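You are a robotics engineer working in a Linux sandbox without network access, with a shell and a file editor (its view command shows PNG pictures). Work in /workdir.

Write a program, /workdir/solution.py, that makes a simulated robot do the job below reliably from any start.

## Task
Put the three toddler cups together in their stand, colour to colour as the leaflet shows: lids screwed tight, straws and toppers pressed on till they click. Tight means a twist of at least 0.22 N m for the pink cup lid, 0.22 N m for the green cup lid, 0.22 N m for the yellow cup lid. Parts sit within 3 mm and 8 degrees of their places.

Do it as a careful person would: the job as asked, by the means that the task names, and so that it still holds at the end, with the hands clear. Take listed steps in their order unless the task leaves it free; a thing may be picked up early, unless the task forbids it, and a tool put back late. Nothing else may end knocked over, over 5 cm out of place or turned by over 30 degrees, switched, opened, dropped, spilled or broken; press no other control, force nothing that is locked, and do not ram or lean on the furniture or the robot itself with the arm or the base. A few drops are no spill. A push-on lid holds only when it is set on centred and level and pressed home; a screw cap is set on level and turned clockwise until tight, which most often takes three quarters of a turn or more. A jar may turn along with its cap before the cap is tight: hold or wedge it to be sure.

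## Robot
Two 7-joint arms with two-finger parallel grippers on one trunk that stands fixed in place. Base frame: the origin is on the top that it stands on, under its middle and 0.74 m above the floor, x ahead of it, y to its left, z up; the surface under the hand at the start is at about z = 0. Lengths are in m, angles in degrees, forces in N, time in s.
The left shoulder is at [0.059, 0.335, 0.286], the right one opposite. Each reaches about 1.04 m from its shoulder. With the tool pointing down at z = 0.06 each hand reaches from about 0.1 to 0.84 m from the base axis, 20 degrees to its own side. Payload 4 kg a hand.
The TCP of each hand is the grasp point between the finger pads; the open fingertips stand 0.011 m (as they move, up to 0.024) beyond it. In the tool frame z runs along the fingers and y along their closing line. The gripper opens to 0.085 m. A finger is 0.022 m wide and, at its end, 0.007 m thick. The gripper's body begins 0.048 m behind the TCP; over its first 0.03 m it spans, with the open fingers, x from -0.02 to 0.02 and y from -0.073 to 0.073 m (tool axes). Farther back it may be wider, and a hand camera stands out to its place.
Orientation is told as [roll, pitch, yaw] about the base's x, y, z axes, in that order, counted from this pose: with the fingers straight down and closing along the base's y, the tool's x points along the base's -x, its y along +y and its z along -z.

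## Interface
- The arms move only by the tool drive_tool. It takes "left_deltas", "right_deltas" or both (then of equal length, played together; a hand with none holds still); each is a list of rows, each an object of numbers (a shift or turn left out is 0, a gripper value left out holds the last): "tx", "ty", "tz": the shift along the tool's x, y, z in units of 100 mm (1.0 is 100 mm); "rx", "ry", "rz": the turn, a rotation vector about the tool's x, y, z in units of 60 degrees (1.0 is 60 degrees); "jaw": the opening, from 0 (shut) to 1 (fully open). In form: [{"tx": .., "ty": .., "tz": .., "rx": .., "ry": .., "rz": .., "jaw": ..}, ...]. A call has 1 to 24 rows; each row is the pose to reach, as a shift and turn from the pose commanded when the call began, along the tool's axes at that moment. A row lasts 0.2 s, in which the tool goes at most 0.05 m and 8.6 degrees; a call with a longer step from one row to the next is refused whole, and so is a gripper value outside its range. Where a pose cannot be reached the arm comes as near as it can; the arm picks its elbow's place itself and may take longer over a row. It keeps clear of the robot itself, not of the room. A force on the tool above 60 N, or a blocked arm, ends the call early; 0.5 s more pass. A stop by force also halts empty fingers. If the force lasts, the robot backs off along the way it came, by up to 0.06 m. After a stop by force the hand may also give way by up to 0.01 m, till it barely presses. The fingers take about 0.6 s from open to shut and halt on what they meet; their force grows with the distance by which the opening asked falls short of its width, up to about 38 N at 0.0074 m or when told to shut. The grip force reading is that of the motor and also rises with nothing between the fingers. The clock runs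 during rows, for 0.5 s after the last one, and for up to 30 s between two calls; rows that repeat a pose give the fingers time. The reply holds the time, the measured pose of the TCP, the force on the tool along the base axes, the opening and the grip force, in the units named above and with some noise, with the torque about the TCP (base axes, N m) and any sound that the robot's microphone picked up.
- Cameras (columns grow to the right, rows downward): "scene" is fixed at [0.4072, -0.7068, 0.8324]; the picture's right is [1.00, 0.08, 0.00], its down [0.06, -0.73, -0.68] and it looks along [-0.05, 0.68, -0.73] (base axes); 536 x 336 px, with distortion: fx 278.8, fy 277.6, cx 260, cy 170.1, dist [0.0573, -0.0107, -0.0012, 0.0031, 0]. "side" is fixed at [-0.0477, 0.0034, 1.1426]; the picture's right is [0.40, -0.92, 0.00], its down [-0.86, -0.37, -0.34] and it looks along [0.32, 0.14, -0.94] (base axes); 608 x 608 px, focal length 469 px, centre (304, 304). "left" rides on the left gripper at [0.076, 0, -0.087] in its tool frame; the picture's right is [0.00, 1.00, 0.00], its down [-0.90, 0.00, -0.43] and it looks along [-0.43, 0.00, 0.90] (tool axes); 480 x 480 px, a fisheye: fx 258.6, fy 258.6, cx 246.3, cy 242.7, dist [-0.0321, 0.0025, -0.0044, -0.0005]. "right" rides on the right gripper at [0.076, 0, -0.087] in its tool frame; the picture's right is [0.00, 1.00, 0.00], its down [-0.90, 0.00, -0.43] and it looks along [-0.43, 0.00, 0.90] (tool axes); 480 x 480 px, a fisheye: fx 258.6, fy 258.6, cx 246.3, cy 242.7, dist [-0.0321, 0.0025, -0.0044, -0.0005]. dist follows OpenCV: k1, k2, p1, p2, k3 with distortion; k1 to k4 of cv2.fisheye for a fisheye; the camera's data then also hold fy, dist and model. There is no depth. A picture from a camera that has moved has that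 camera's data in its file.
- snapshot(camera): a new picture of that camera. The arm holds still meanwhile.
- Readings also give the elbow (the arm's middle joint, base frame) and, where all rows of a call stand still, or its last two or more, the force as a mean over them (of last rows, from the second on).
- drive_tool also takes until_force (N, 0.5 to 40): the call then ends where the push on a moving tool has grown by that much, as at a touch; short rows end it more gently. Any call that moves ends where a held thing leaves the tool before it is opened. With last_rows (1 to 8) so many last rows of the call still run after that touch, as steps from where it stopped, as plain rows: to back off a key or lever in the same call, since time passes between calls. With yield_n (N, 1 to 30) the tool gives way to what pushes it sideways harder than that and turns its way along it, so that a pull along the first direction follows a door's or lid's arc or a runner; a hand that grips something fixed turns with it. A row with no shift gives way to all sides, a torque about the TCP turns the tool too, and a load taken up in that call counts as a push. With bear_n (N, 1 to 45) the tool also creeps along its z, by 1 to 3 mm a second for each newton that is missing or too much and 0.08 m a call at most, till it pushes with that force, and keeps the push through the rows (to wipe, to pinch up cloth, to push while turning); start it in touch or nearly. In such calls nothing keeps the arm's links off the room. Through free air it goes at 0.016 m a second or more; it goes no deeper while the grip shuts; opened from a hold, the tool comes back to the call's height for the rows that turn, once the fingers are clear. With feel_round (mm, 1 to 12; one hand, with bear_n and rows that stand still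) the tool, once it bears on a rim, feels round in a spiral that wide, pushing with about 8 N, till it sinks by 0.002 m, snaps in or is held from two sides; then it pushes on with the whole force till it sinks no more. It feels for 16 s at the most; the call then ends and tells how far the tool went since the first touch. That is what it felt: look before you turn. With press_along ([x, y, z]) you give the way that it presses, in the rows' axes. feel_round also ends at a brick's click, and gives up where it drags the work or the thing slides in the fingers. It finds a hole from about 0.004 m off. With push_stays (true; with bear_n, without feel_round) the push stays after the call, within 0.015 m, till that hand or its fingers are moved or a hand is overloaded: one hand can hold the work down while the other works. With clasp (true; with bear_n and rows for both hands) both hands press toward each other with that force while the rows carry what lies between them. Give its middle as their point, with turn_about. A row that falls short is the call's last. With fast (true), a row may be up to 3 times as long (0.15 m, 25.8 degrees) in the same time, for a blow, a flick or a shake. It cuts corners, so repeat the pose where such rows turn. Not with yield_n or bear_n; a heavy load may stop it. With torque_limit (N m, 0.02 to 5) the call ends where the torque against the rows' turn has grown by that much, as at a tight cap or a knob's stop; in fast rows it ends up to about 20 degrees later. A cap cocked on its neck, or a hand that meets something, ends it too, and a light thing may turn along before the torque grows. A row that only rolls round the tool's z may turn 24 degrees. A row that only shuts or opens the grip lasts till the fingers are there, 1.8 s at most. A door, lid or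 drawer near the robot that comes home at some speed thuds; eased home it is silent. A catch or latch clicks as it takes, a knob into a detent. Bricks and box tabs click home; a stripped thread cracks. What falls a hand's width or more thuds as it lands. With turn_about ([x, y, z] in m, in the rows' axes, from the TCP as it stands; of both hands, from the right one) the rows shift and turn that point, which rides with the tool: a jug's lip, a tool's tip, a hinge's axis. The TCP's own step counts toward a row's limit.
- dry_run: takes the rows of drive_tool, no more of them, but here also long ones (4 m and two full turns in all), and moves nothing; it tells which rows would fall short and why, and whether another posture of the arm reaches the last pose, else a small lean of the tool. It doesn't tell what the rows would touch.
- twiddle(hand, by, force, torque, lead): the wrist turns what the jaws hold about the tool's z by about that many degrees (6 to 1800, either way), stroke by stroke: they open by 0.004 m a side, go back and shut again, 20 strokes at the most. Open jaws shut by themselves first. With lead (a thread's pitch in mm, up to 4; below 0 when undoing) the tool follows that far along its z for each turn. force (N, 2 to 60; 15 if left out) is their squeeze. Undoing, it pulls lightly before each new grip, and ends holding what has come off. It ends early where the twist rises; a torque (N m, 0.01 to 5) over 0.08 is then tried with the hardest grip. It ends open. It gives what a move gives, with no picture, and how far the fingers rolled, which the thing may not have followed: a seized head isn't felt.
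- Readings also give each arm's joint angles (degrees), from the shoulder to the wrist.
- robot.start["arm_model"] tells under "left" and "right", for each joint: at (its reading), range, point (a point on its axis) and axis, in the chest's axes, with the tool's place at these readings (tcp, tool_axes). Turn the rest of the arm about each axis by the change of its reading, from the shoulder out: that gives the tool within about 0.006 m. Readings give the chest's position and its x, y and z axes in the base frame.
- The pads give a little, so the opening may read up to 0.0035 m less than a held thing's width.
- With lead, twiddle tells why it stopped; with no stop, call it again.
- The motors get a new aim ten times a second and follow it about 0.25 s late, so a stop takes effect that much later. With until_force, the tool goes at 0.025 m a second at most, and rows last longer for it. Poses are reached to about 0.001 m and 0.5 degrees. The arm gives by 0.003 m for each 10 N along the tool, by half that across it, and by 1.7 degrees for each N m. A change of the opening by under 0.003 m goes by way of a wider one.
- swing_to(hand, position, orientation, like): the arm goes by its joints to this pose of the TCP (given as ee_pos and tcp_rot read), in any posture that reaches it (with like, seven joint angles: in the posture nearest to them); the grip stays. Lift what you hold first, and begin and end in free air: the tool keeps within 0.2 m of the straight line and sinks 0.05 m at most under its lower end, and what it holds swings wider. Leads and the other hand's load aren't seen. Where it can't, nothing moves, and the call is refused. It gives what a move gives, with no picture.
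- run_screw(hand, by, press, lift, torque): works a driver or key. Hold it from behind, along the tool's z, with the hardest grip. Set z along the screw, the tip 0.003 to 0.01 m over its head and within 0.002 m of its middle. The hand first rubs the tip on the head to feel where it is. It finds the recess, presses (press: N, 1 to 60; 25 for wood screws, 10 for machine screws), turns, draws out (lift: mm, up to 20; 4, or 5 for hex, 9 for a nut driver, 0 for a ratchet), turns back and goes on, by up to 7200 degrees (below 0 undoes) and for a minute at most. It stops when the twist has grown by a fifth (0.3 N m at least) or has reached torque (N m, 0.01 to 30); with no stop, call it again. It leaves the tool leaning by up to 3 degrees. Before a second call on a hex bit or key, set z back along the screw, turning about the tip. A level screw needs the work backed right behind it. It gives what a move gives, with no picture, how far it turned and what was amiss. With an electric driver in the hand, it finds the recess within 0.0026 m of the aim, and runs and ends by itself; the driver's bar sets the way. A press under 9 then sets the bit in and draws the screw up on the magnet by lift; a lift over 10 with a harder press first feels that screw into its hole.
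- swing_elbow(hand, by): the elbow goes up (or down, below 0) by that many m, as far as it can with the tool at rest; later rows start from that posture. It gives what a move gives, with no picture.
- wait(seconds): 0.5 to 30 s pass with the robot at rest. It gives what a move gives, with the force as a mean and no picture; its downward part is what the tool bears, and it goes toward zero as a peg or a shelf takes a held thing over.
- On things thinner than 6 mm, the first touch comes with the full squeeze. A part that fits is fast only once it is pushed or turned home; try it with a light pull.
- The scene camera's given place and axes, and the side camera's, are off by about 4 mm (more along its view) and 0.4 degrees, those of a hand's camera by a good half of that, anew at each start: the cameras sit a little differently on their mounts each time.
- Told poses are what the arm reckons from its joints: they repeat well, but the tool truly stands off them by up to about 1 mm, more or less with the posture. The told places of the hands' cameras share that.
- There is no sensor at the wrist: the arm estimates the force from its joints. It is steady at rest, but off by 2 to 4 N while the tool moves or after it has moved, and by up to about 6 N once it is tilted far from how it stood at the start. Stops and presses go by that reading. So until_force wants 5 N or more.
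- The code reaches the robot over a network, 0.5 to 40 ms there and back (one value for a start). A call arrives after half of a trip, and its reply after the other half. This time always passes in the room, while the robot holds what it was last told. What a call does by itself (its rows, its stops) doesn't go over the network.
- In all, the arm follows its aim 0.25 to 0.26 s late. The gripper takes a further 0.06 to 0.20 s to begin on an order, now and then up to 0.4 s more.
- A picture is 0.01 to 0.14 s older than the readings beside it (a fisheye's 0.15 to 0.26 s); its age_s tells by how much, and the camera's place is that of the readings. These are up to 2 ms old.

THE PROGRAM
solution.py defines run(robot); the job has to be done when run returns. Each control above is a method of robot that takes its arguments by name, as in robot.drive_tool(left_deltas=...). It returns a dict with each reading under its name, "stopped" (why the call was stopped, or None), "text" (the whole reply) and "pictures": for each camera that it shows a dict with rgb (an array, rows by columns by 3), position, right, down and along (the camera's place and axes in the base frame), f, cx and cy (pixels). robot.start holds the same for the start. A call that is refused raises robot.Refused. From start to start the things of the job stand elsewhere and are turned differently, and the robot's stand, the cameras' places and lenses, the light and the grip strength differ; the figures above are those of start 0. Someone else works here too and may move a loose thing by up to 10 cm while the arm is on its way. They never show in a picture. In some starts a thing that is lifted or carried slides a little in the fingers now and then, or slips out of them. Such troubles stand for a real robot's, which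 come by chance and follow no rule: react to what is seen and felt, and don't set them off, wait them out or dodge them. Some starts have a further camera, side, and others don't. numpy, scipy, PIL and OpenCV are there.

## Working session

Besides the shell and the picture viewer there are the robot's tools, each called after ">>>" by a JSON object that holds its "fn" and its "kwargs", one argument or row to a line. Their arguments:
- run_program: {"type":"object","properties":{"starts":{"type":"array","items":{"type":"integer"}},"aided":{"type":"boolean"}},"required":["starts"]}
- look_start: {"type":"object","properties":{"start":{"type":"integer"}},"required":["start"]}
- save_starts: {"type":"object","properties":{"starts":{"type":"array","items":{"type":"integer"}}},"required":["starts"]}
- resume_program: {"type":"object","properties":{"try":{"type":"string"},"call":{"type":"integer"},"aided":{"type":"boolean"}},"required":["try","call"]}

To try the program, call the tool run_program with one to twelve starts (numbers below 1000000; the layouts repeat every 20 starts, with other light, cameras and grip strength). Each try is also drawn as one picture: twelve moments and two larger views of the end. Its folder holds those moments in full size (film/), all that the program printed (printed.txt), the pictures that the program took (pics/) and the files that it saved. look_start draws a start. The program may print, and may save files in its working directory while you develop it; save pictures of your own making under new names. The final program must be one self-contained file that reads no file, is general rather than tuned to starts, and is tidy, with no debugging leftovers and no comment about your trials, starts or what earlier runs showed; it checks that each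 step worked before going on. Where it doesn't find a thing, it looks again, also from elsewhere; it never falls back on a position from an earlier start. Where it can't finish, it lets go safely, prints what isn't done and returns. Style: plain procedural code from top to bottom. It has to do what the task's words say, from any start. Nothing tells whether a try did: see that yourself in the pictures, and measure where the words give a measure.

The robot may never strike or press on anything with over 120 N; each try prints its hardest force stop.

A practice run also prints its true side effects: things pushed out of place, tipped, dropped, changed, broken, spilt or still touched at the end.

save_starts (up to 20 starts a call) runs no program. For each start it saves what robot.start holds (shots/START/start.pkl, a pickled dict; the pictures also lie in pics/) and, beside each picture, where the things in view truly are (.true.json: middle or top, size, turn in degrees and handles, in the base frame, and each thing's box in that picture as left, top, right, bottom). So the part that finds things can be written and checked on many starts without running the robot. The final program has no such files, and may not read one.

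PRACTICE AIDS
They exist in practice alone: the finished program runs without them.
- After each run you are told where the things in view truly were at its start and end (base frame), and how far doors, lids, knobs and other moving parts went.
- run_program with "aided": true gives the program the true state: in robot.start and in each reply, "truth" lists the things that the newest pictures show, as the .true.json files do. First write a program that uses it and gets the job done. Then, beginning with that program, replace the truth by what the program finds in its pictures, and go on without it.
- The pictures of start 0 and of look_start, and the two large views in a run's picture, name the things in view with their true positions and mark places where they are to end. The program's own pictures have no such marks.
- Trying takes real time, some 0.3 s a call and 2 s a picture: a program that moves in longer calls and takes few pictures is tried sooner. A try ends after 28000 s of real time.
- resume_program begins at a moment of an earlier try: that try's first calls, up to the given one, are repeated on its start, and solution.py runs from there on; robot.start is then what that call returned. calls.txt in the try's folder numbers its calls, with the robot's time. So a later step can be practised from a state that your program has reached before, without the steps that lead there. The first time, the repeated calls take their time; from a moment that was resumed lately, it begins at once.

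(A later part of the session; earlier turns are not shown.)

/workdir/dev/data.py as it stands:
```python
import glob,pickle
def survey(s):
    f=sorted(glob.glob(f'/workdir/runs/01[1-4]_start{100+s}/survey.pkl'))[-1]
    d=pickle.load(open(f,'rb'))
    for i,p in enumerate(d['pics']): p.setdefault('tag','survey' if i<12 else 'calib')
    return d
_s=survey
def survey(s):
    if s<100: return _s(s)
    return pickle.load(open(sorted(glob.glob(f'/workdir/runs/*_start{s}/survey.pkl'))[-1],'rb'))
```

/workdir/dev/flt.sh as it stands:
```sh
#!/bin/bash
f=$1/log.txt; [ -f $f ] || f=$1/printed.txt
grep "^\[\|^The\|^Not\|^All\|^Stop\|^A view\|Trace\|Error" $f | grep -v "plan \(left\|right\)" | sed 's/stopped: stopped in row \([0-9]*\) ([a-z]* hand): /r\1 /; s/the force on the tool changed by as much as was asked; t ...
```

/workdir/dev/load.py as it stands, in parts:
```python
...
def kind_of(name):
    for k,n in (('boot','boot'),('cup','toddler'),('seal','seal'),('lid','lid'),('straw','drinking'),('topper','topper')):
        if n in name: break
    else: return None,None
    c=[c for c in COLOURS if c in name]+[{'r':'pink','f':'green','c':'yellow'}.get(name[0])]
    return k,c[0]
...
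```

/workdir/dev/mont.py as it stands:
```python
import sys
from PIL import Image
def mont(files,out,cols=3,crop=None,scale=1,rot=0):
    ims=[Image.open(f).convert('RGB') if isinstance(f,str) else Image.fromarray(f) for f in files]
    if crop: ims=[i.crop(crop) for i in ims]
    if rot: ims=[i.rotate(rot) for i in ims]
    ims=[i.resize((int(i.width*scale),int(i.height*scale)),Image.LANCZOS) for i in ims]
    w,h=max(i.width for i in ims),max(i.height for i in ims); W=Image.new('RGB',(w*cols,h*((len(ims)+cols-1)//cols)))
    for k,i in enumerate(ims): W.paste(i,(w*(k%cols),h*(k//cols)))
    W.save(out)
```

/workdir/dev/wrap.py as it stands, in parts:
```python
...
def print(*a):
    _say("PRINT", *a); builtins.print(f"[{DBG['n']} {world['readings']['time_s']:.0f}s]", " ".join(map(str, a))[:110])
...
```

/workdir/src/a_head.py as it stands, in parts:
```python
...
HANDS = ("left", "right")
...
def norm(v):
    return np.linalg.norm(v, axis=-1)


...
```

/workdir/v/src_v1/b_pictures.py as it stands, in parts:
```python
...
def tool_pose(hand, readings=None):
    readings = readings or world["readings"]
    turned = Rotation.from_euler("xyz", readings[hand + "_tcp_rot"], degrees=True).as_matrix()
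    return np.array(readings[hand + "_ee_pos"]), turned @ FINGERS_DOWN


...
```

>>> {"fn": "run_program", "kwargs": {
  "starts": [8,1,3,5,6,9,10,11,12,13,14,17],
  "aided": true
}}

```text
start 8: the program ran to its end; ended at 3100 s after 1348 calls; force stops 0; side effects: none; picture: runs/018_start8/film.png
truly, at the start (base frame, m): bamboo cup stand middle [0.311, 0.153, 0.013], turned -87.0 degrees; pink cup boot middle [0.188, 0.263, 0.017], turned 56.0 degrees; pink toddler cup middle [0.373, 0.44, 0.052], turned 42.0 degrees; straw seal middle [0.482, -0.222, 0.019], turned 155.0 degrees; green cup boot middle [0.271, 0.429, 0.021], turned 103.0 degrees; green toddler cup middle [0.402, 0.574, 0.052], turned -160.0 degrees; straw seal middle [0.413, -0.215, 0.053], turned -90.0 degrees; yellow cup boot middle [0.3, 0.57, 0.021], turned -19.0 degrees; yellow toddler cup middle [0.538, 0.607, 0.048], turned 73.0 degrees; straw seal middle [0.173, -0.209, 0.019], turned 155.0 degrees; pink cup lid middle [0.076, -0.227, 0.019], turned -129.0 degrees; pink drinking straw middle [0.083, -0.054, 0.026], turned -104.0 degrees; rabbit topper middle [0.178, 0.465, 0.032], turned 48.0 degrees; green cup lid middle [0.358, -0.138, 0.023], turned -19.0 degrees; green drinking straw middle [0.314, -0.375, 0.026], turned 128.0 degrees; frog topper middle [0.521, 0.483, 0.022], turned -59.0 degrees
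truly, at the end (base frame, m): bamboo cup stand middle [0.309, 0.16, 0.013], turned -88.0 degrees; pink cup boot middle [0.311, 0.261, 0.032], turned 5.0 degrees; pink toddler cup middle [0.31, 0.261, 0.066], turned -57.0 degrees; straw seal middle [0.31, 0.261, 0.079], turned 84.0 degrees; green cup boot middle [0.315, 0.16, 0.032], turned 71.0 degrees; green toddler cup middle [0.315, 0.16, 0.066], turned 123.0 degrees; straw seal middle [0.239, -0.125, 0.053], turned -89.0 degrees; yellow cup boot middle [0.318, 0.061, 0.032], turned -110.0 degrees; yellow toddler cup middle [0.318, 0.061, 0.066], turned -63.0 degrees; straw seal middle [0.014, -0.126, 0.019], turned 178.0 degrees; pink cup lid middle [0.31, 0.261, 0.12], turned 160.0 degrees; pink drinking straw middle [0.041, 0.044, 0.009], turned -39.0 degrees; rabbit topper middle [0.179, 0.473, 0.032], turned 49.0 degrees; green cup lid middle [0.188, -0.048, 0.023], turned -21.0 degrees; green drinking straw middle [0.314, -0.375, 0.026], turned 128.0 degrees; frog topper middle [0.521, 0.483, 0.022], turned -59.0 degrees
[325 667s] green seal: it can't be found or reached
[382 801s] yellow seal: there is no way to take hold of it
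[460 978s] green seal: its place stays unsure
[523 1145s] yellow seal: there is no way to take hold of it
[599 1364s] green seal: there is no way to take hold of it
[622 1402s] A viewpoint is left out: there is no room for the hand
[646 1468s] yellow seal: it can't be found or reached
[695 1577s] green seal: there is no way to take hold of it
[717 1621s] A viewpoint is left out: there is no room for the hand
[740 1684s] yellow seal: it can't be found or reached
[790 1795s] green seal: it can't be found or reached
[837 1928s] yellow seal: it can't be found or reached
[887 2038s] green seal: it can't be found or reached
[925 2094s] yellow seal: it can't be found or reached
[1086 2452s] pink straw: there is no way to take hold of it
[1111 2499s] A viewpoint is left out: there is no room for the hand
[1137 2572s] pink straw: there is no way to take hold of it
[1190 2698s] pink straw: there is no way to take hold of it
[1214 2745s] A viewpoint is left out: there is no room for the hand
[1239 2820s] pink straw: there is no way to take hold of it
[1292 2956s] pink straw: there is no way to take hold of it
[1345 3082s] pink straw: there is no way to take hold of it
[1348 3100s] Not done: green seal, yellow seal, green lid, yellow lid, pink straw, green straw, yellow straw, pink topper,

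start 1: the simulator could not run this start; take another

start 3: the program ran to its end; ended at 1888 s after 1031 calls; force stops 0; side effects: none; picture: runs/018_start3/film.png
truly, at the start (base frame, m): bamboo cup stand middle [0.242, -0.083, 0.013], turned -111.0 degrees; pink cup boot middle [0.308, 0.315, 0.021], turned -90.0 degrees; pink toddler cup middle [0.32, 0.138, 0.048], turned -28.0 degrees; straw seal middle [0.492, -0.365, 0.017], turned -87.0 degrees; green cup boot middle [0.308, 0.227, 0.021], turned -90.0 degrees; green toddler cup middle [0.385, 0.339, 0.052], turned 78.0 degrees; straw seal middle [0.435, -0.47, 0.019], turned -140.0 degrees; yellow cup boot middle [0.308, 0.403, 0.021], turned -90.0 degrees; yellow toddler cup middle [0.542, 0.262, 0.048], turned -149.0 degrees; straw seal middle [0.245, -0.407, 0.019], turned 29.0 degrees; pink cup lid middle [0.273, -0.506, 0.023], turned 159.0 degrees; pink drinking straw middle [0.118, -0.418, 0.026], turned 35.0 degrees; rabbit topper middle [0.057, 0.167, 0.028], turned 121.0 degrees; green cup lid middle [0.347, -0.32, 0.023], turned -42.0 degrees; green drinking straw middle [0.169, -0.293, 0.03], turned 26.0 degrees; frog topper middle [0.202, 0.285, 0.026], turned -135.0 degrees
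truly, at the end (base frame, m): bamboo cup stand middle [0.248, -0.078, 0.013], turned -110.0 degrees; pink cup boot middle [0.288, 0.014, 0.032], turned -129.0 degrees; pink toddler cup middle [0.287, 0.015, 0.066], turned -116.0 degrees; straw seal middle [0.287, 0.015, 0.079], turned 141.0 degrees; green cup boot middle [0.253, -0.079, 0.032], turned -133.0 degrees; green toddler cup middle [0.253, -0.079, 0.066], turned -57.0 degrees; straw seal middle [0.218, -0.172, 0.079], turned 123.0 degrees; yellow cup boot middle [0.218, -0.173, 0.032], turned 76.0 degrees; yellow toddler cup middle [0.218, -0.173, 0.066], turned 61.0 degrees; straw seal middle [0.253, -0.078, 0.079], turned 146.0 degrees; pink cup lid middle [0.287, 0.015, 0.12], turned -31.0 degrees; pink drinking straw middle [0.287, 0.015, 0.155], turned 35.0 degrees; rabbit topper middle [0.287, 0.015, 0.195], turned 90.0 degrees; green cup lid middle [0.253, -0.079, 0.12], turned 70.0 degrees; green drinking straw middle [0.253, -0.079, 0.155], turned -31.0 degrees; frog topper middle [0.253, -0.079, 0.188], turned -164.0 degrees
[797 1530s] green straw: it can't be made out in the fingers
[1031 1888s] All three cups are together.

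start 5: the program ran to its end; ended at 2254 s after 1216 calls; force stops 0; side effects: none; picture: runs/018_start5/film.png
truly, at the start (base frame, m): bamboo cup stand middle [0.273, -0.05, 0.013], turned -90.0 degrees; pink cup boot middle [0.518, 0.278, 0.017], turned 158.0 degrees; pink toddler cup middle [0.214, 0.407, 0.052], turned 15.0 degrees; straw seal middle [0.481, -0.308, 0.02], turned 61.0 degrees; green cup boot middle [0.407, 0.326, 0.021], turned 112.0 degrees; green toddler cup middle [0.32, 0.334, 0.052], turned -136.0 degrees; straw seal middle [0.275, -0.535, 0.022], turned -123.0 degrees; yellow cup boot middle [0.151, 0.137, 0.017], turned -13.0 degrees; yellow toddler cup middle [0.545, 0.378, 0.048], turned 10.0 degrees; straw seal middle [0.193, -0.581, 0.015], turned -94.0 degrees; pink cup lid middle [0.058, -0.234, 0.019], turned -113.0 degrees; pink drinking straw middle [0.457, -0.459, 0.03], turned 35.0 degrees; rabbit topper middle [0.3, 0.14, 0.028], turned 29.0 degrees; green cup lid middle [0.158, -0.085, 0.019], turned 160.0 degrees; green drinking straw middle [0.159, -0.368, 0.03], turned -41.0 degrees; frog topper middle [0.108, 0.067, 0.022], turned -114.0 degrees
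truly, at the end (base frame, m): bamboo cup stand middle [0.274, -0.05, 0.013], turned -90.0 degrees; pink cup boot middle [0.28, 0.05, 0.032], turned 108.0 degrees; pink toddler cup middle [0.28, 0.051, 0.066], turned -25.0 degrees; straw seal middle [0.281, 0.05, 0.079], turned -58.0 degrees; green cup boot middle [0.278, -0.05, 0.032], turned 31.0 degrees; green toddler cup middle [0.279, -0.05, 0.066], turned 110.0 degrees; straw seal middle [0.279, -0.15, 0.079], turned -145.0 degrees; yellow cup boot middle [0.28, -0.15, 0.032], turned 25.0 degrees; yellow toddler cup middle [0.28, -0.15, 0.066], turned -124.0 degrees; straw seal middle [0.279, -0.051, 0.079], turned -160.0 degrees; pink cup lid middle [0.28, 0.051, 0.12], turned -12.0 degrees; pink drinking straw middle [0.28, 0.051, 0.155], turned 109.0 degrees; rabbit topper middle [0.28, 0.051, 0.195], turned 29.0 degrees; green cup lid middle [0.279, -0.05, 0.12], turned -86.0 degrees; green drinking straw middle [0.279, -0.05, 0.155], turned -57.0 degrees; frog topper middle [0.279, -0.05, 0.188], turned -143.0 degrees
[171 361s] yellow boot: its seat isn't where it was
[366 759s] green cup: it won't go in
[542 1103s] green seal: it can't be found or reached
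[1216 2254s] All three cups are together.

start 6: the simulator could not run this start; take another

start 9: the simulator could not run this start; take another

start 10: the program ran to its end; ended at 1716 s after 943 calls; force stops 0; side effects: none; picture: runs/018_start10/film.png
truly, at the start (base frame, m): bamboo cup stand middle [0.334, 0.094, 0.013], turned -108.0 degrees; pink cup boot middle [0.36, 0.393, 0.021], turned 75.0 degrees; pink toddler cup middle [0.277, 0.456, 0.052], turned -103.0 degrees; straw seal middle [0.541, -0.248, 0.017], turned -74.0 degrees; green cup boot middle [0.28, 0.3, 0.017], turned -100.0 degrees; green toddler cup middle [0.567, 0.461, 0.048], turned 63.0 degrees; straw seal middle [0.486, -0.185, 0.019], turned 173.0 degrees; yellow cup boot middle [0.469, 0.557, 0.021], turned 129.0 degrees; yellow toddler cup middle [0.597, 0.569, 0.048], turned 166.0 degrees; straw seal middle [0.502, -0.354, 0.017], turned 72.0 degrees; pink cup lid middle [0.348, -0.294, 0.023], turned 157.0 degrees; pink drinking straw middle [0.41, -0.098, 0.026], turned -157.0 degrees; rabbit topper middle [0.462, 0.351, 0.032], turned 5.0 degrees; green cup lid middle [0.171, 0.088, 0.019], turned 43.0 degrees; green drinking straw middle [0.274, -0.387, 0.03], turned -65.0 degrees; frog topper middle [0.164, 0.496, 0.022], turned -37.0 degrees
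truly, at the end (base frame, m): bamboo cup stand middle [0.334, 0.094, 0.013], turned -108.0 degrees; pink cup boot middle [0.369, 0.187, 0.032], turned -10.0 degrees; pink toddler cup middle [0.368, 0.187, 0.066], turned 176.0 degrees; straw seal middle [0.369, 0.186, 0.079], turned 119.0 degrees; green cup boot middle [0.338, 0.092, 0.032], turned -130.0 degrees; green toddler cup middle [0.337, 0.093, 0.066], turned -71.0 degrees; straw seal middle [0.307, -0.002, 0.079], turned 95.0 degrees; yellow cup boot middle [0.307, -0.002, 0.032], turned 21.0 degrees; yellow toddler cup middle [0.307, -0.002, 0.066], turned -43.0 degrees; straw seal middle [0.338, 0.092, 0.079], turned 131.0 degrees; pink cup lid middle [0.368, 0.187, 0.12], turned -114.0 degrees; pink drinking straw middle [0.368, 0.187, 0.155], turned -127.0 degrees; rabbit topper middle [0.368, 0.187, 0.195], turned -25.0 degrees; green cup lid middle [0.337, 0.093, 0.12], turned 126.0 degrees; green drinking straw middle [0.337, 0.093, 0.155], turned -7.0 degrees; frog topper middle [0.337, 0.093, 0.188], turned -22.0 degrees
[943 1716s] All three cups are together.

start 11: the program ran to its end; ended at 2178 s after 1144 calls; force stops 0; side effects: none; picture: runs/018_start11/film.png
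truly, at the start (base frame, m): bamboo cup stand middle [0.329, 0.047, 0.013], turned -80.0 degrees; pink cup boot middle [0.159, 0.234, 0.017], turned -176.0 degrees; pink toddler cup middle [0.297, 0.47, 0.052], turned -63.0 degrees; straw seal middle [0.354, -0.407, 0.018], turned 167.0 degrees; green cup boot middle [0.578, 0.394, 0.017], turned 97.0 degrees; green toddler cup middle [0.494, 0.534, 0.052], turned -79.0 degrees; straw seal middle [0.513, -0.275, 0.019], turned -5.0 degrees; yellow cup boot middle [0.162, 0.493, 0.017], turned 82.0 degrees; yellow toddler cup middle [0.405, 0.433, 0.052], turned 74.0 degrees; straw seal middle [0.289, -0.225, 0.019], turned -101.0 degrees; pink cup lid middle [0.563, -0.398, 0.019], turned 115.0 degrees; pink drinking straw middle [0.141, -0.268, 0.026], turned 105.0 degrees; rabbit topper middle [0.345, 0.541, 0.032], turned 79.0 degrees; green cup lid middle [0.158, -0.018, 0.019], turned -60.0 degrees; green drinking straw middle [0.222, -0.39, 0.03], turned -147.0 degrees; frog topper middle [0.403, 0.281, 0.022], turned -170.0 degrees
truly, at the end (base frame, m): bamboo cup stand middle [0.33, 0.047, 0.013], turned -80.0 degrees; pink cup boot middle [0.316, 0.146, 0.032], turned 155.0 degrees; pink toddler cup middle [0.315, 0.146, 0.066], turned -123.0 degrees; straw seal middle [0.315, 0.146, 0.079], turned 59.0 degrees; green cup boot middle [0.335, 0.047, 0.032], turned -5.0 degrees; green toddler cup middle [0.334, 0.046, 0.066], turned 127.0 degrees; straw seal middle [0.352, -0.05, 0.079], turned -36.0 degrees; yellow cup boot middle [0.352, -0.05, 0.032], turned 88.0 degrees; yellow toddler cup middle [0.353, -0.05, 0.066], turned -75.0 degrees; straw seal middle [0.333, 0.047, 0.079], turned -119.0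 degrees; pink cup lid middle [0.315, 0.146, 0.12], turned -62.0 degrees; pink drinking straw middle [0.315, 0.146, 0.155], turned 105.0 degrees; rabbit topper middle [0.315, 0.146, 0.195], turned 4.0 degrees; green cup lid middle [0.334, 0.046, 0.12], turned 67.0 degrees; green drinking straw middle [0.334, 0.047, 0.155], turned -162.0 degrees; frog topper middle [0.334, 0.047, 0.188], turned 145.0 degrees
[370 764s] green seal: its place stays unsure
[426 881s] yellow seal: it can't be found or reached
[519 1069s] yellow seal: it can't be found or reached
[1144 2178s] All three cups are together.

start 12: the program ran to its end; ended at 1848 s after 1010 calls; force stops 0; side effects: none; picture: runs/018_start12/film.png
truly, at the start (base frame, m): bamboo cup stand middle [0.273, -0.05, 0.013], turned -90.0 degrees; pink cup boot middle [0.215, 0.417, 0.021], turned 24.0 degrees; pink toddler cup middle [0.358, 0.148, 0.048], turned 7.0 degrees; straw seal middle [0.276, -0.254, 0.017], turned -131.0 degrees; green cup boot middle [0.308, 0.227, 0.021], turned -90.0 degrees; green toddler cup middle [0.264, 0.316, 0.052], turned 175.0 degrees; straw seal middle [0.452, -0.489, 0.021], turned -130.0 degrees; yellow cup boot middle [0.191, 0.22, 0.021], turned -81.0 degrees; yellow toddler cup middle [0.301, 0.419, 0.052], turned -152.0 degrees; straw seal middle [0.133, -0.552, 0.015], turned 4.0 degrees; pink cup lid middle [0.27, -0.46, 0.023], turned 145.0 degrees; pink drinking straw middle [0.339, -0.257, 0.026], turned 122.0 degrees; rabbit topper middle [0.144, 0.133, 0.028], turned -174.0 degrees; green cup lid middle [0.371, -0.336, 0.023], turned -101.0 degrees; green drinking straw middle [0.154, -0.457, 0.03], turned -98.0 degrees; frog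 topper middle [0.152, 0.068, 0.022], turned 92.0 degrees
truly, at the end (base frame, m): bamboo cup stand middle [0.273, -0.05, 0.013], turned -90.0 degrees; pink cup boot middle [0.279, 0.05, 0.032], turned -1.0 degrees; pink toddler cup middle [0.28, 0.05, 0.066], turned -82.0 degrees; straw seal middle [0.279, 0.05, 0.079], turned -89.0 degrees; green cup boot middle [0.277, -0.05, 0.032], turned -130.0 degrees; green toddler cup middle [0.277, -0.05, 0.066], turned 55.0 degrees; straw seal middle [0.278, -0.05, 0.079], turned -20.0 degrees; yellow cup boot middle [0.279, -0.15, 0.032], turned -30.0 degrees; yellow toddler cup middle [0.279, -0.15, 0.066], turned 120.0 degrees; straw seal middle [0.279, -0.15, 0.079], turned 93.0 degrees; pink cup lid middle [0.28, 0.05, 0.12], turned -29.0 degrees; pink drinking straw middle [0.28, 0.05, 0.155], turned 167.0 degrees; rabbit topper middle [0.28, 0.05, 0.195], turned 171.0 degrees; green cup lid middle [0.277, -0.05, 0.12], turned 57.0 degrees; green drinking straw middle [0.277, -0.05, 0.155], turned -83.0 degrees; frog topper middle [0.277, -0.05, 0.188], turned 62.0 degrees
[378 757s] yellow seal: it sits badly in the fingers
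[1010 1848s] All three cups are together.

start 13: the simulator could not run this start; take another

start 14: the program ran to its end; ended at 2237 s after 1216 calls; force stops 0; side effects: none; picture: runs/018_start14/film.png
truly, at the start (base frame, m): bamboo cup stand middle [0.273, 0.15, 0.013], turned -90.0 degrees; pink cup boot middle [0.112, 0.583, 0.017], turned 115.0 degrees; pink toddler cup middle [0.254, 0.343, 0.048], turned -11.0 degrees; straw seal middle [0.264, -0.134, 0.019], turned -130.0 degrees; green cup boot middle [0.379, 0.417, 0.021], turned -138.0 degrees; green toddler cup middle [0.416, 0.585, 0.052], turned -61.0 degrees; straw seal middle [0.328, -0.373, 0.017], turned -159.0 degrees; yellow cup boot middle [0.277, 0.525, 0.021], turned 55.0 degrees; yellow toddler cup middle [0.522, 0.449, 0.048], turned 9.0 degrees; straw seal middle [0.08, -0.209, 0.015], turned -146.0 degrees; pink cup lid middle [0.529, -0.204, 0.019], turned -93.0 degrees; pink drinking straw middle [0.175, 0.086, 0.026], turned -136.0 degrees; rabbit topper middle [0.233, 0.628, 0.032], turned 50.0 degrees; green cup lid middle [0.202, -0.051, 0.019], turned -4.0 degrees; green drinking straw middle [0.237, -0.397, 0.011], turned 180.0 degrees; frog topper middle [0.386, 0.507, 0.026], turned -66.0 degrees
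truly, at the end (base frame, m): bamboo cup stand middle [0.273, 0.15, 0.013], turned -90.0 degrees; pink cup boot middle [0.278, 0.251, 0.032], turned 76.0 degrees; pink toddler cup middle [0.277, 0.252, 0.066], turned -100.0 degrees; straw seal middle [0.278, 0.051, 0.079], turned 119.0 degrees; green cup boot middle [0.278, 0.151, 0.032], turned 149.0 degrees; green toddler cup middle [0.278, 0.151, 0.066], turned 148.0 degrees; straw seal middle [0.277, 0.252, 0.079], turned 67.0 degrees; yellow cup boot middle [0.278, 0.051, 0.032], turned -46.0 degrees; yellow toddler cup middle [0.278, 0.051, 0.066], turned -154.0 degrees; straw seal middle [0.278, 0.152, 0.079], turned 99.0 degrees; pink cup lid middle [0.277, 0.252, 0.12], turned 77.0 degrees; pink drinking straw middle [0.277, 0.252, 0.155], turned -136.0 degrees; rabbit topper middle [0.277, 0.252, 0.195], turned -25.0 degrees; green cup lid middle [0.278, 0.151, 0.12], turned 122.0 degrees; green drinking straw middle [0.278, 0.151, 0.155], turned 49.0 degrees; frog topper middle [0.278, 0.151, 0.188], turned -142.0 degrees
[81 196s] pink boot: its seat isn't where it was
[218 450s] pink boot: its seat isn't where it was
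[286 592s] pink boot: its seat isn't where it was
[361 754s] pink boot: its seat isn't where it was
[1216 2237s] All three cups are together.

start 17: the program ran to its end; ended at 3260 s after 1763 calls; force stops 0; side effects: none; picture: runs/018_start17/film.png
truly, at the start (base frame, m): bamboo cup stand middle [0.383, 0.12, 0.013], turned -91.0 degrees; pink cup boot middle [0.264, 0.555, 0.021], turned 175.0 degrees; pink toddler cup middle [0.233, 0.442, 0.052], turned -170.0 degrees; straw seal middle [0.514, -0.259, 0.019], turned 115.0 degrees; green cup boot middle [0.566, 0.436, 0.017], turned -69.0 degrees; green toddler cup middle [0.35, 0.568, 0.052], turned -75.0 degrees; straw seal middle [0.206, -0.392, 0.02], turned 123.0 degrees; yellow cup boot middle [0.163, 0.566, 0.017], turned -171.0 degrees; yellow toddler cup middle [0.381, 0.388, 0.052], turned -5.0 degrees; straw seal middle [0.231, -0.175, 0.022], turned -121.0 degrees; pink cup lid middle [0.316, -0.372, 0.023], turned -97.0 degrees; pink drinking straw middle [0.408, -0.11, 0.009], turned -170.0 degrees; rabbit topper middle [0.267, 0.295, 0.028], turned 69.0 degrees; green cup lid middle [0.196, 0.011, 0.019], turned -178.0 degrees; green drinking straw middle [0.361, -0.095, 0.026], turned 117.0 degrees; frog topper middle [0.208, 0.281, 0.022], turned -35.0 degrees
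truly, at the end (base frame, m): bamboo cup stand middle [0.383, 0.121, 0.013], turned -91.0 degrees; pink cup boot middle [0.389, 0.221, 0.032], turned 101.0 degrees; pink toddler cup middle [0.389, 0.221, 0.066], turned 121.0 degrees; straw seal middle [0.387, 0.122, 0.079], turned 82.0 degrees; green cup boot middle [0.387, 0.121, 0.032], turned 163.0 degrees; green toddler cup middle [0.387, 0.121, 0.066], turned 137.0 degrees; straw seal middle [0.389, 0.221, 0.079], turned 59.0 degrees; yellow cup boot middle [0.386, 0.021, 0.032], turned 136.0 degrees; yellow toddler cup middle [0.386, 0.021, 0.066], turned -136.0 degrees; straw seal middle [0.385, 0.022, 0.079], turned 46.0 degrees; pink cup lid middle [0.389, 0.221, 0.12], turned 80.0 degrees; pink drinking straw middle [0.389, 0.221, 0.155], turned 107.0 degrees; rabbit topper middle [0.389, 0.221, 0.195], turned 54.0 degrees; green cup lid middle [0.387, 0.121, 0.12], turned -96.0 degrees; green drinking straw middle [0.387, 0.121, 0.155], turned 133.0 degrees; frog topper middle [0.387, 0.121, 0.188], turned -50.0 degrees
[322 623s] pink seal: it sits badly in the fingers
[383 747s] green seal: the fingers met something
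[446 861s] yellow seal: the fingers missed it
[490 934s] green seal: it can't be found or reached
[551 1067s] pink seal: the fingers missed it
[602 1174s] yellow seal: it can't be found or reached
[685 1367s] green seal: it can't be found or reached
[901 1838s] pink lid: its seat isn't where it was
[1220 2369s] pink lid: its seat isn't where it was
[1268 2440s] pink lid: the part beneath it is missing
[1311 2513s] pink seal: it can't be found or reached
[1763 3260s] All three cups are together.
```

```bash
cd /workdir; pkill -f "seq 1 100"; sed -n 1,60p v/top.txt | cut -c1-110 | head -24; ls runs | grep 018; for s in 1 6 9 13; do ls runs/018_start$s 2>/dev/null | wc -l; tail -2 runs/018_start$s/log.txt 2>/dev/null| cut -c1-200; done; grep -h END runs/018*/log.txt; df -h /workdir | tail -1; du -sh runs; free -g
```

```text
19:52:39
%CPU COMMAND
 0.4 [kdamond.0]
 0.3 /process_api --firecracker-init --addr 0.0.0.0:2024 --max-ws-buffer-size 32768 --block-local-co
19:53:39
%CPU COMMAND
19:54:39
%CPU COMMAND
19:55:39
%CPU COMMAND
20:07:23
%CPU COMMAND
 6.9 [python3.13]
018_start1
018_start10
018_start11
018_start12
018_start13
018_start14
018_start17
018_start3
018_start5
018_start6
018_start8
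018_start9
13
22
[61 116s] calibrate left [ 2.7366 -0.2533  0.3732  0.9011 -0.8032  4.4432] [  0.344    0.1011 272.2837]
[61 116s] stand True [  0.344    0.1007 272.2773]
21
[48 82s] route right 0.02 None cpu 0.9
[48 82s] route right 0.012 3 cpu 1.0
22
[58 113s] calibrate left [ 0.2302 -0.9722  3.2511  3.6047 -4.7768  0.6236] [  0.3227  -0.0885 272.8476]
[58 113s] stand True [  0.3232  -0.0878 272.8301]
[943 1716s] END cpu 178
[1144 2178s] END cpu 309
[1010 1848s] END cpu 232
[1216 2237s] END cpu 362
[1763 3260s] END cpu 530
[1031 1888s] END cpu 246
[1216 2254s] END cpu 303
[1348 3100s] END cpu 868
/dev/vda        252G  5.1G   77G   7% /
3.2G	runs
               total        used        free      shared  buff/cache   available
Mem:               3           0           3           0           0           3
Swap:              0           0           0
```

View /workdir/runs/018_start10/film.png

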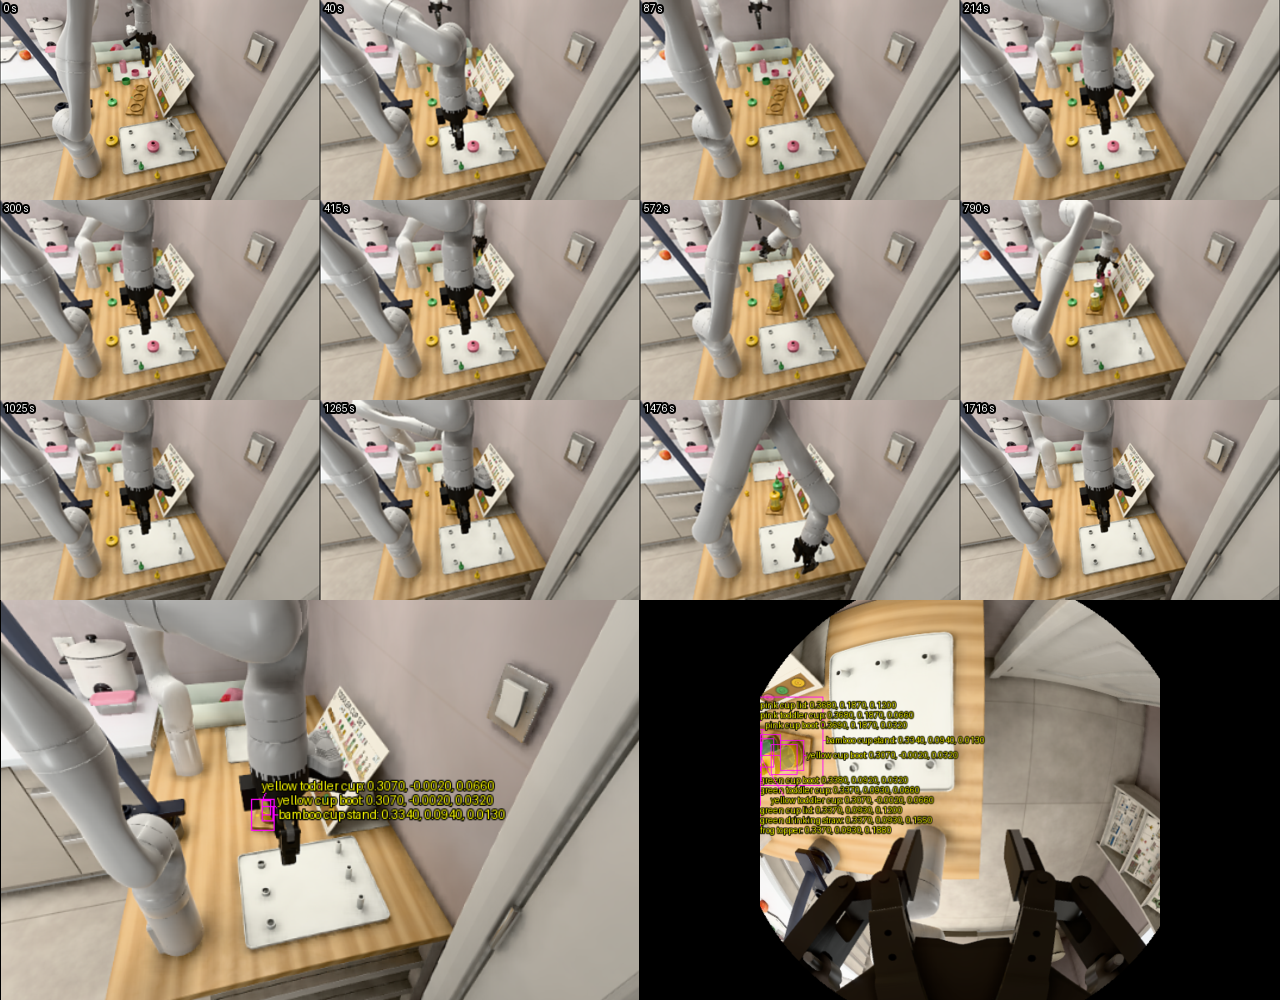

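```bash
cd /workdir
cat > dev/slips.py <<'EOF'
exec(open('dev/load.py').read())
# changes of held parts in the tool frame, from the truth
for run in sys.argv[1:]:
    C=pickle.load(open(run+'/calls.pkl','rb')); prev={}; T=[]; ncar=0; out=[]
    for n,name,a,r in C:
        if 'left_ee_pos' not in r: continue
        for h in HANDS:
            tcp,ax=tool_pose(h,r)
            if r[h+'_grip_force']<15: prev.pop(h,None); continue
            T=[t for t in r.get('truth') or [] if kind_of(t['name'])[0]]
            if h in prev: T=[t for t in T if t['name']==prev[h][0]]
            t=min(T,key=lambda t:norm(np.array(t['centre'])-tcp),default=None)
            if not t or (h not in prev and norm(np.array(t['centre'])-tcp)>.06): continue
            loc=(np.array(t['centre'])-tcp)@ax
            if h in prev:
                d=loc-prev[h][1]
                if norm(d)>(.004 if 'seal' in t['name'] else .0026) and not ('bear_n' in a) : out.append(f"  {n} {r['time_s']:.0f}s {name[:5]} {h[0]} {t['name']} d {(d*1000).round(0)} tilt {prev[h][2]}->{t['tilt']} z {t['centre'][2]} w {r[h+'_width']} {list(k for k in a if k not in ('hand','position','orientation','like') and 'delt' not in k)} {(r['stopped'] or '')[25:60]}")
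            else: ncar+=1
            prev[h]=(t['name'],loc,t['tilt'])
    print(run,ncar,'grips'); print('\n'.join(out))
EOF
export OMP_NUM_THREADS=1 OPENBLAS_NUM_THREADS=1; python3 dev/slips.py runs/018_start{8,3,5,10,11,12,14,17} | cut -c1-170
```

```text
runs/018_start8 15 grips
  291 595s swing l straw seal d [-0. -4.  2.] tilt 83->34 z 0.209 w 0.0143 [] 
runs/018_start3 37 grips
  327 644s drive r pink cup lid d [ 11. -13.  48.] tilt 0->0 z 0.023 w 0.0139 ['until_force'] 
  328 658s swing r pink cup lid d [-117. -171.  -16.] tilt 0->0 z 0.023 w 0.0139 [] 
  329 666s swing r pink cup lid d [-183.  -19.  -98.] tilt 0->0 z 0.023 w 0.0139 [] 
  330 669s swing r pink cup lid d [-45.  53. -26.] tilt 0->0 z 0.023 w 0.0139 [] 
  331 671s swing r pink cup lid d [ 23. -43. -95.] tilt 0->0 z 0.023 w 0.0139 [] 
  334 674s swing r pink cup lid d [-104.   -0.   60.] tilt 0->0 z 0.023 w 0.0139 [] 
  335 676s swing r pink cup lid d [ -1.   1. -81.] tilt 0->0 z 0.023 w 0.0139 [] 
  338 679s drive r pink cup lid d [ 2. -2. -2.] tilt 0->0 z 0.023 w 0.0139 [] 
  340 681s drive r pink cup lid d [ 0.  0. -4.] tilt 0->0 z 0.023 w 0.0139 [] 
  341 685s drive r pink cup lid d [ 78.   2. -45.] tilt 0->0 z 0.023 w 0.0139 ['until_force'] 
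  342 686s drive r pink cup lid d [ 1. -2.  2.] tilt 0->0 z 0.023 w 0.0139 [] 
  345 691s drive r pink cup lid d [ 6.  1. -4.] tilt 0->0 z 0.023 w 0.0139 ['until_force'] hand): the force on the tool change
runs/018_start5 37 grips
  76 210s drive l pink cup boot d [ 0. -1.  6.] tilt 0->1 z 0.061 w 0.0576 ['until_force'] 
  113 270s swing l green cup boot d [-0. -0.  4.] tilt 13->3 z 0.076 w 0.0576 [] 
  272 569s swing l pink toddler cup d [2. 0. 3.] tilt 15->1 z 0.113 w 0.0511 [] 
  276 574s swing l pink toddler cup d [3. 0. 2.] tilt 1->0 z 0.108 w 0.0508 [] 
runs/018_start10 36 grips

runs/018_start11 34 grips

runs/018_start12 36 grips
  440 884s drive r green cup lid d [-11. -25.  42.] tilt 0->0 z 0.023 w 0.014 ['until_force'] 
  441 889s swing r green cup lid d [ 212. -232. -182.] tilt 0->0 z 0.023 w 0.014 [] 
  442 892s swing r green cup lid d [152. 255.  26.] tilt 0->0 z 0.023 w 0.014 [] 
  445 895s swing r green cup lid d [-26.   0.  35.] tilt 0->0 z 0.023 w 0.014 [] 
  448 898s drive r green cup lid d [-0.  3. -3.] tilt 0->0 z 0.023 w 0.014 [] 
  449 899s drive r green cup lid d [ 0. -2.  1.] tilt 0->0 z 0.023 w 0.014 [] 
  451 904s drive r green cup lid d [-79.   1. -47.] tilt 0->0 z 0.023 w 0.014 ['until_force'] 
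  453 906s drive r green cup lid d [-1. -1. -3.] tilt 0->0 z 0.023 w 0.014 [] 
  454 907s drive r green cup lid d [ 2. -2.  4.] tilt 0->0 z 0.023 w 0.014 [] 
  455 911s drive r green cup lid d [-8. -0. -6.] tilt 0->0 z 0.023 w 0.014 ['until_force'] hand): the force on the tool change
runs/018_start14 39 grips
  646 1270s drive r green cup lid d [-12. -13.  47.] tilt 0->0 z 0.019 w 0.014 ['until_force'] 
  647 1275s swing r green cup lid d [322. 157.   6.] tilt 0->0 z 0.019 w 0.014 [] 
  648 1276s swing r green cup lid d [-26.   0. -16.] tilt 0->0 z 0.019 w 0.014 [] 
  651 1279s swing r green cup lid d [-26.   1.  33.] tilt 0->0 z 0.019 w 0.014 [] 
  654 1286s drive r green cup lid d [-79.  -0. -46.] tilt 0->0 z 0.019 w 0.014 ['until_force'] 
  658 1292s drive r green cup lid d [-6. -0. -5.] tilt 0->0 z 0.019 w 0.014 ['until_force'] hand): the force on the tool change
runs/018_start17 44 grips
  1632 3063s swing l green drinking straw d [ 1.  1. 30.] tilt 0->0 z 0.155 w 0.008 [] 
  1633 3064s swing l green drinking straw d [-53.  -1. -21.] tilt 0->0 z 0.155 w 0.008 [] 
  1639 3070s drive l green drinking straw d [  1.   1. -10.] tilt 0->0 z 0.155 w 0.008 ['until_force'] 
  1643 3076s drive l green drinking straw d [ -0.   0. -13.] tilt 0->0 z 0.155 w 0.008 ['until_force'] and): the force on the tool changed
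```

```bash
cd /workdir && dev/flt.sh runs/018_start8 170 | grep -v "stand True\|route\|stack \|seat True" | sed -n 1,135p | awk 'NR<5 || NR>40'
```

```text
[48 93s] calibrate right [ 1.7072  0.4976  2.1072  4.4129 -2.016  -0.9675] [  0.317    0.1541 273.5528]
[60 170s] calibrate left [-1.1302  0.3618  2.7669  0.2695 -4.3245 -1.4158] [  0.317    0.1534 273.4069]
[60 170s] stock cpu 23 [  0.317    0.1537 273.4346] pboot:0.94t0 gboot:0.90t0 yboot:0.96t0 pcup:0.92t0 gcup:0.90t0 ycup:0.82t0 pseal:0.51t80 gseal:0.41t76 yseal:0.29t81 p
[60 170s] === FIT pink boot try 1 (array([0.1888, 0.2631, 0.0168]), array([0., 0., 1.]))
[214 442s] gripped left 0.0515 27.7 F [0.4, 0.5, 1.4]
[219 453s] in hand score 0.80 w 0.0515  [0. 0. 0.] 0.0 err [-0.2  0.5 -0.1] tilt 0.1/0
[222 456s] in hand score 0.90 w 0.0515  [0. 0. 0.] 0.0 err [-0.7  0.4 -1. ] tilt 0.1/0
[231 473s]    left {'until_force': 7} r13 TOUCH [] pos [0.3171, 0.1532, 0.0952] F [0.4, 1.5, -0.7] 
[231 473s] insert True foot [0.3169 0.1533 0.0183] F [0.4, 1.5, -0.7]
[235 477s] === FIT yellow cup try 1 (array([0.5386, 0.6069, 0.047 ]), array([0., 0., 1.]))
[240 497s] measure 1 score 0.78 [0.5385 0.6065 0.047 ] err [ 0.5 -0.5 -1. ] tilt 0.0/0
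[244 504s] measure 2 score 0.79 [0.5385 0.6065 0.047 ] err [ 0.5 -0.5 -1. ] tilt 0.0/0
[250 513s] gripped left 0.052 27.7 F [-1.3, 0.6, -1.1]
[256 528s] in hand score 0.84 w 0.0520  [0. 0. 0.] 0.0 err [-0.  -0.5 -0.6] tilt 0.0/0
[260 534s] in hand score 0.78 w 0.0520  [0. 0. 0.] 0.0 err [-0.9 -0.7 -0.3] tilt 0.0/0
[269 551s]    left {'until_force': 7} r13 TOUCH [] pos [0.3245, 0.0554, 0.0973] F [-0.2, 1.7, 1.1] 
[269 551s] insert True foot [0.3216 0.0537 0.0183] F [-0.2, 1.7, 1.1]
[273 555s] === FIT pink seal try 1 (array([ 0.4822, -0.2208,  0.017 ]), array([0.3998, 0.9002, 0.1727]))
[278 568s] measure 1 score 0.72 [ 0.4815 -0.2218  0.0172] err [-0.5  0.2 -1.8] tilt 81.5/83
[281 574s] measure 2 score 0.71 [ 0.4814 -0.2224  0.0187] err [-0.6 -0.4 -0.3] tilt 82.7/83
[289 587s] gripped left 0.014 27.2 F [-0.3, 2.0, -0.1]
[294 599s] in hand score 0.18 w 0.0143  [0. 0. 0.] 0.0 err [-3.7 -0.4  0.5] tilt 0.2/6
[294 599s] stand False [  0.3167   0.153  273.3726]
[297 602s] in hand score 0.21 w 0.0143  [0. 0. 0.] 0.0 err [-3.7 -0.3 -0.1] tilt 0.2/5
[297 602s] stand False [  0.3167   0.153  273.3726]
[305 616s]    left {'until_force': 7} r10 TOUCH [] pos [0.3053, 0.2486, 0.1373] F [0.0, 0.4, 0.6] 
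[306 633s]    left {'bear_n': 7, 'feel_round': 3} stopped: None [] pos [0.3048, 0.2461, 0.1343] F [-2.2, 0.8, 5.9] 5, 0.17] right_width: 0.0759 right_grip_force: 0.1 righ
[307 635s]    left {'until_force': 8} r5 TOUCH [] pos [0.3048, 0.2468, 0.1345] F [-3.6, 0.3, 0.6] 
[307 635s] insert True foot [0.3123 0.2618 0.029 ] F [-3.6, 0.3, 0.6]
[312 640s] === FIT green seal try 1 (array([ 0.1762, -0.2093,  0.0165]), array([0.3897, 0.8878, 0.245 ]))
[318 656s] GONE [('pink lid', array([-0.076 , -0.2135,  0.018 ]))]
[318 656s] measure 1 score 0.06 [ 0.1757 -0.2087  0.0164] no truth
[320 659s] measure 1 score 0.08 [ 0.176  -0.2084  0.0164] no truth
[322 663s] measure 1 score 0.09 [ 0.1749 -0.2084  0.0165] no truth
[325 667s] GONE [('green seal', None), ('yellow lid', None)]
[325 667s] PRINT green seal: it can't be found or reached
[325 667s] === FIT yellow seal try 1 (array([0.1548, 0.6135, 0.0162]), array([0.2037, 0.9651, 0.1645]))
[325 667s] --- SURVEY
[365 729s] stock cpu 22 [  0.3154   0.1608 271.8948] gseal:0.46t75 yseal:0.25t78 plid:0.76t0 glid:0.73t0 ylid:0.83t0 pstraw:0.58t99 gstraw:0.77t0 ystraw:0.62t103 ptopper:
[365 729s] plan NONE cpu 1.1
[365 729s] --- INSPECT yellow seal
[382 801s] GONE [('yellow seal', array([0.5064, 0.3823, 0.0117]))]
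[382 801s] plan NONE cpu 1.1
[382 801s] --- RELAY yellow seal
[382 801s] plan NONE cpu 1.2
[382 801s] PRINT yellow seal: there is no way to take hold of it
[382 801s] === FIT green seal try 2 (array([ 0.0185, -0.126 ,  0.0181]), array([0.6005, 0.7571, 0.2571]))
[382 801s] --- SURVEY
[420 866s] stock cpu 23 [  0.3151   0.1607 271.8538] gseal:0.38t74 yseal:0.33t78 plid:0.83t0 glid:0.73t0 ylid:0.76t0 pstraw:0.54t100 gstraw:0.77t0 ystraw:0.59t104 ptopper
[420 866s] plan NONE cpu 1.2
[420 866s] --- INSPECT green seal
[431 916s] plan NONE cpu 1.5
[431 916s] --- RELAY green seal
[435 948s] measure 1 score 0.36 [0.4716 0.4346 0.0239] no truth
[439 953s] measure 2 score 0.32 [0.4745 0.4345 0.0236] no truth
[443 959s] measure 1 score 0.52 [0.4704 0.434  0.0234] no truth
[447 964s] measure 2 score 0.35 [0.4695 0.4358 0.0226] no truth
[451 968s] measure 1 score 0.35 [0.4716 0.4361 0.0224] no truth
[454 972s] measure 1 score 0.31 [0.466  0.4379 0.0217] no truth
[457 975s] measure 1 score 0.36 [0.4678 0.4395 0.0217] no truth
[460 978s] measure 1 score 0.32 [0.4672 0.4393 0.0215] no truth
[460 978s] PRINT green seal: its place stays unsure
[460 978s] === FIT yellow seal try 2 (array([0.5536, 0.3807, 0.0144]), array([0.9763, 0.0143, 0.2159]))
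[460 978s] --- SURVEY
[498 1034s] stock cpu 25 [  0.3154   0.1608 271.8957] gseal:0.43t80 yseal:0.31t73 plid:0.80t0 glid:0.74t0 ylid:0.64t0 pstraw:0.58t98 gstraw:0.77t0 ystraw:0.59t102 ptopper
[498 1034s] plan NONE cpu 1.2
[498 1034s] --- INSPECT yellow seal
[515 1100s] GONE [('yellow seal', array([0.4739, 0.4923, 0.0193]))]
[519 1124s] GONE [('yellow seal', array([0.4689, 0.5547, 0.0236]))]
[523 1145s] GONE [('yellow seal', array([0.4234, 0.663 , 0.0234]))]
[523 1145s] plan NONE cpu 1.2
[523 1145s] --- RELAY yellow seal
[523 1145s] plan NONE cpu 1.3
[523 1145s] PRINT yellow seal: there is no way to take hold of it
[523 1145s] === FIT green seal try 3 (array([0.5588, 0.3826, 0.02  ]), array([0.9849, 0.003 , 0.1729]))
[523 1145s] --- SURVEY
[561 1215s] stock cpu 27 [  0.3153   0.1608 271.8771] gseal:0.44t78 yseal:0.40t75 plid:0.83t0 glid:0.76t0 ylid:0.70t0 pstraw:0.51t101 gstraw:0.77t0 ystraw:0.60t104 ptoppe
[561 1215s] plan NONE cpu 1.5
[561 1215s] --- INSPECT green seal
[573 1269s] plan NONE cpu 1.2
[573 1269s] --- RELAY green seal
[578 1309s] measure 1 score 0.32 [0.4695 0.4405 0.0179] no truth
[581 1313s] measure 1 score 0.22 [0.4701 0.4443 0.0166] no truth
[584 1317s] GONE [('green seal', array([0.4706, 0.521 , 0.0188]))]
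[587 1328s] GONE [('green seal', array([0.4484, 0.4107, 0.0178]))]
[591 1342s] measure 1 score 0.39 [0.4407 0.4052 0.0167] no truth
[595 1349s] GONE [('green seal', array([0.2741, 0.5165, 0.0194]))]
[599 1364s] GONE [('green seal', None)]
[599 1364s] PRINT green seal: there is no way to take hold of it
[599 1364s] === FIT yellow seal try 3 (array([ 0.0165, -0.1253,  0.0154]), array([0.606 , 0.7542, 0.2527]))
[599 1364s] --- SURVEY
[622 1402s] PRINT A viewpoint is left out: there is no room for the hand
[634 1418s] stock cpu 23 [  0.3156   0.1609 271.9153] gseal:0.32t5 yseal:0.49t80 plid:0.80t0 glid:0.70t0 ylid:0.63t0 pstraw:0.58t99 gstraw:0.77t0 ystraw:0.58t101 ptopper:
[634 1418s] plan NONE cpu 1.3
[634 1418s] --- INSPECT yellow seal
[646 1468s] PRINT yellow seal: it can't be found or reached
[646 1468s] === FIT green seal try 4 (array([0.3174, 0.1581, 0.0746]), array([-0.0699,  0.0434,  0.9966]))
[646 1468s] --- SURVEY
[683 1524s] stock cpu 25 [  0.3152   0.1607 271.7775] gseal:0.41t80 yseal:0.49t15 plid:0.81t0 glid:0.77t0 ylid:0.73t0 pstraw:0.50t102 gstraw:0.80t0 ystraw:0.59t104 ptoppe
```

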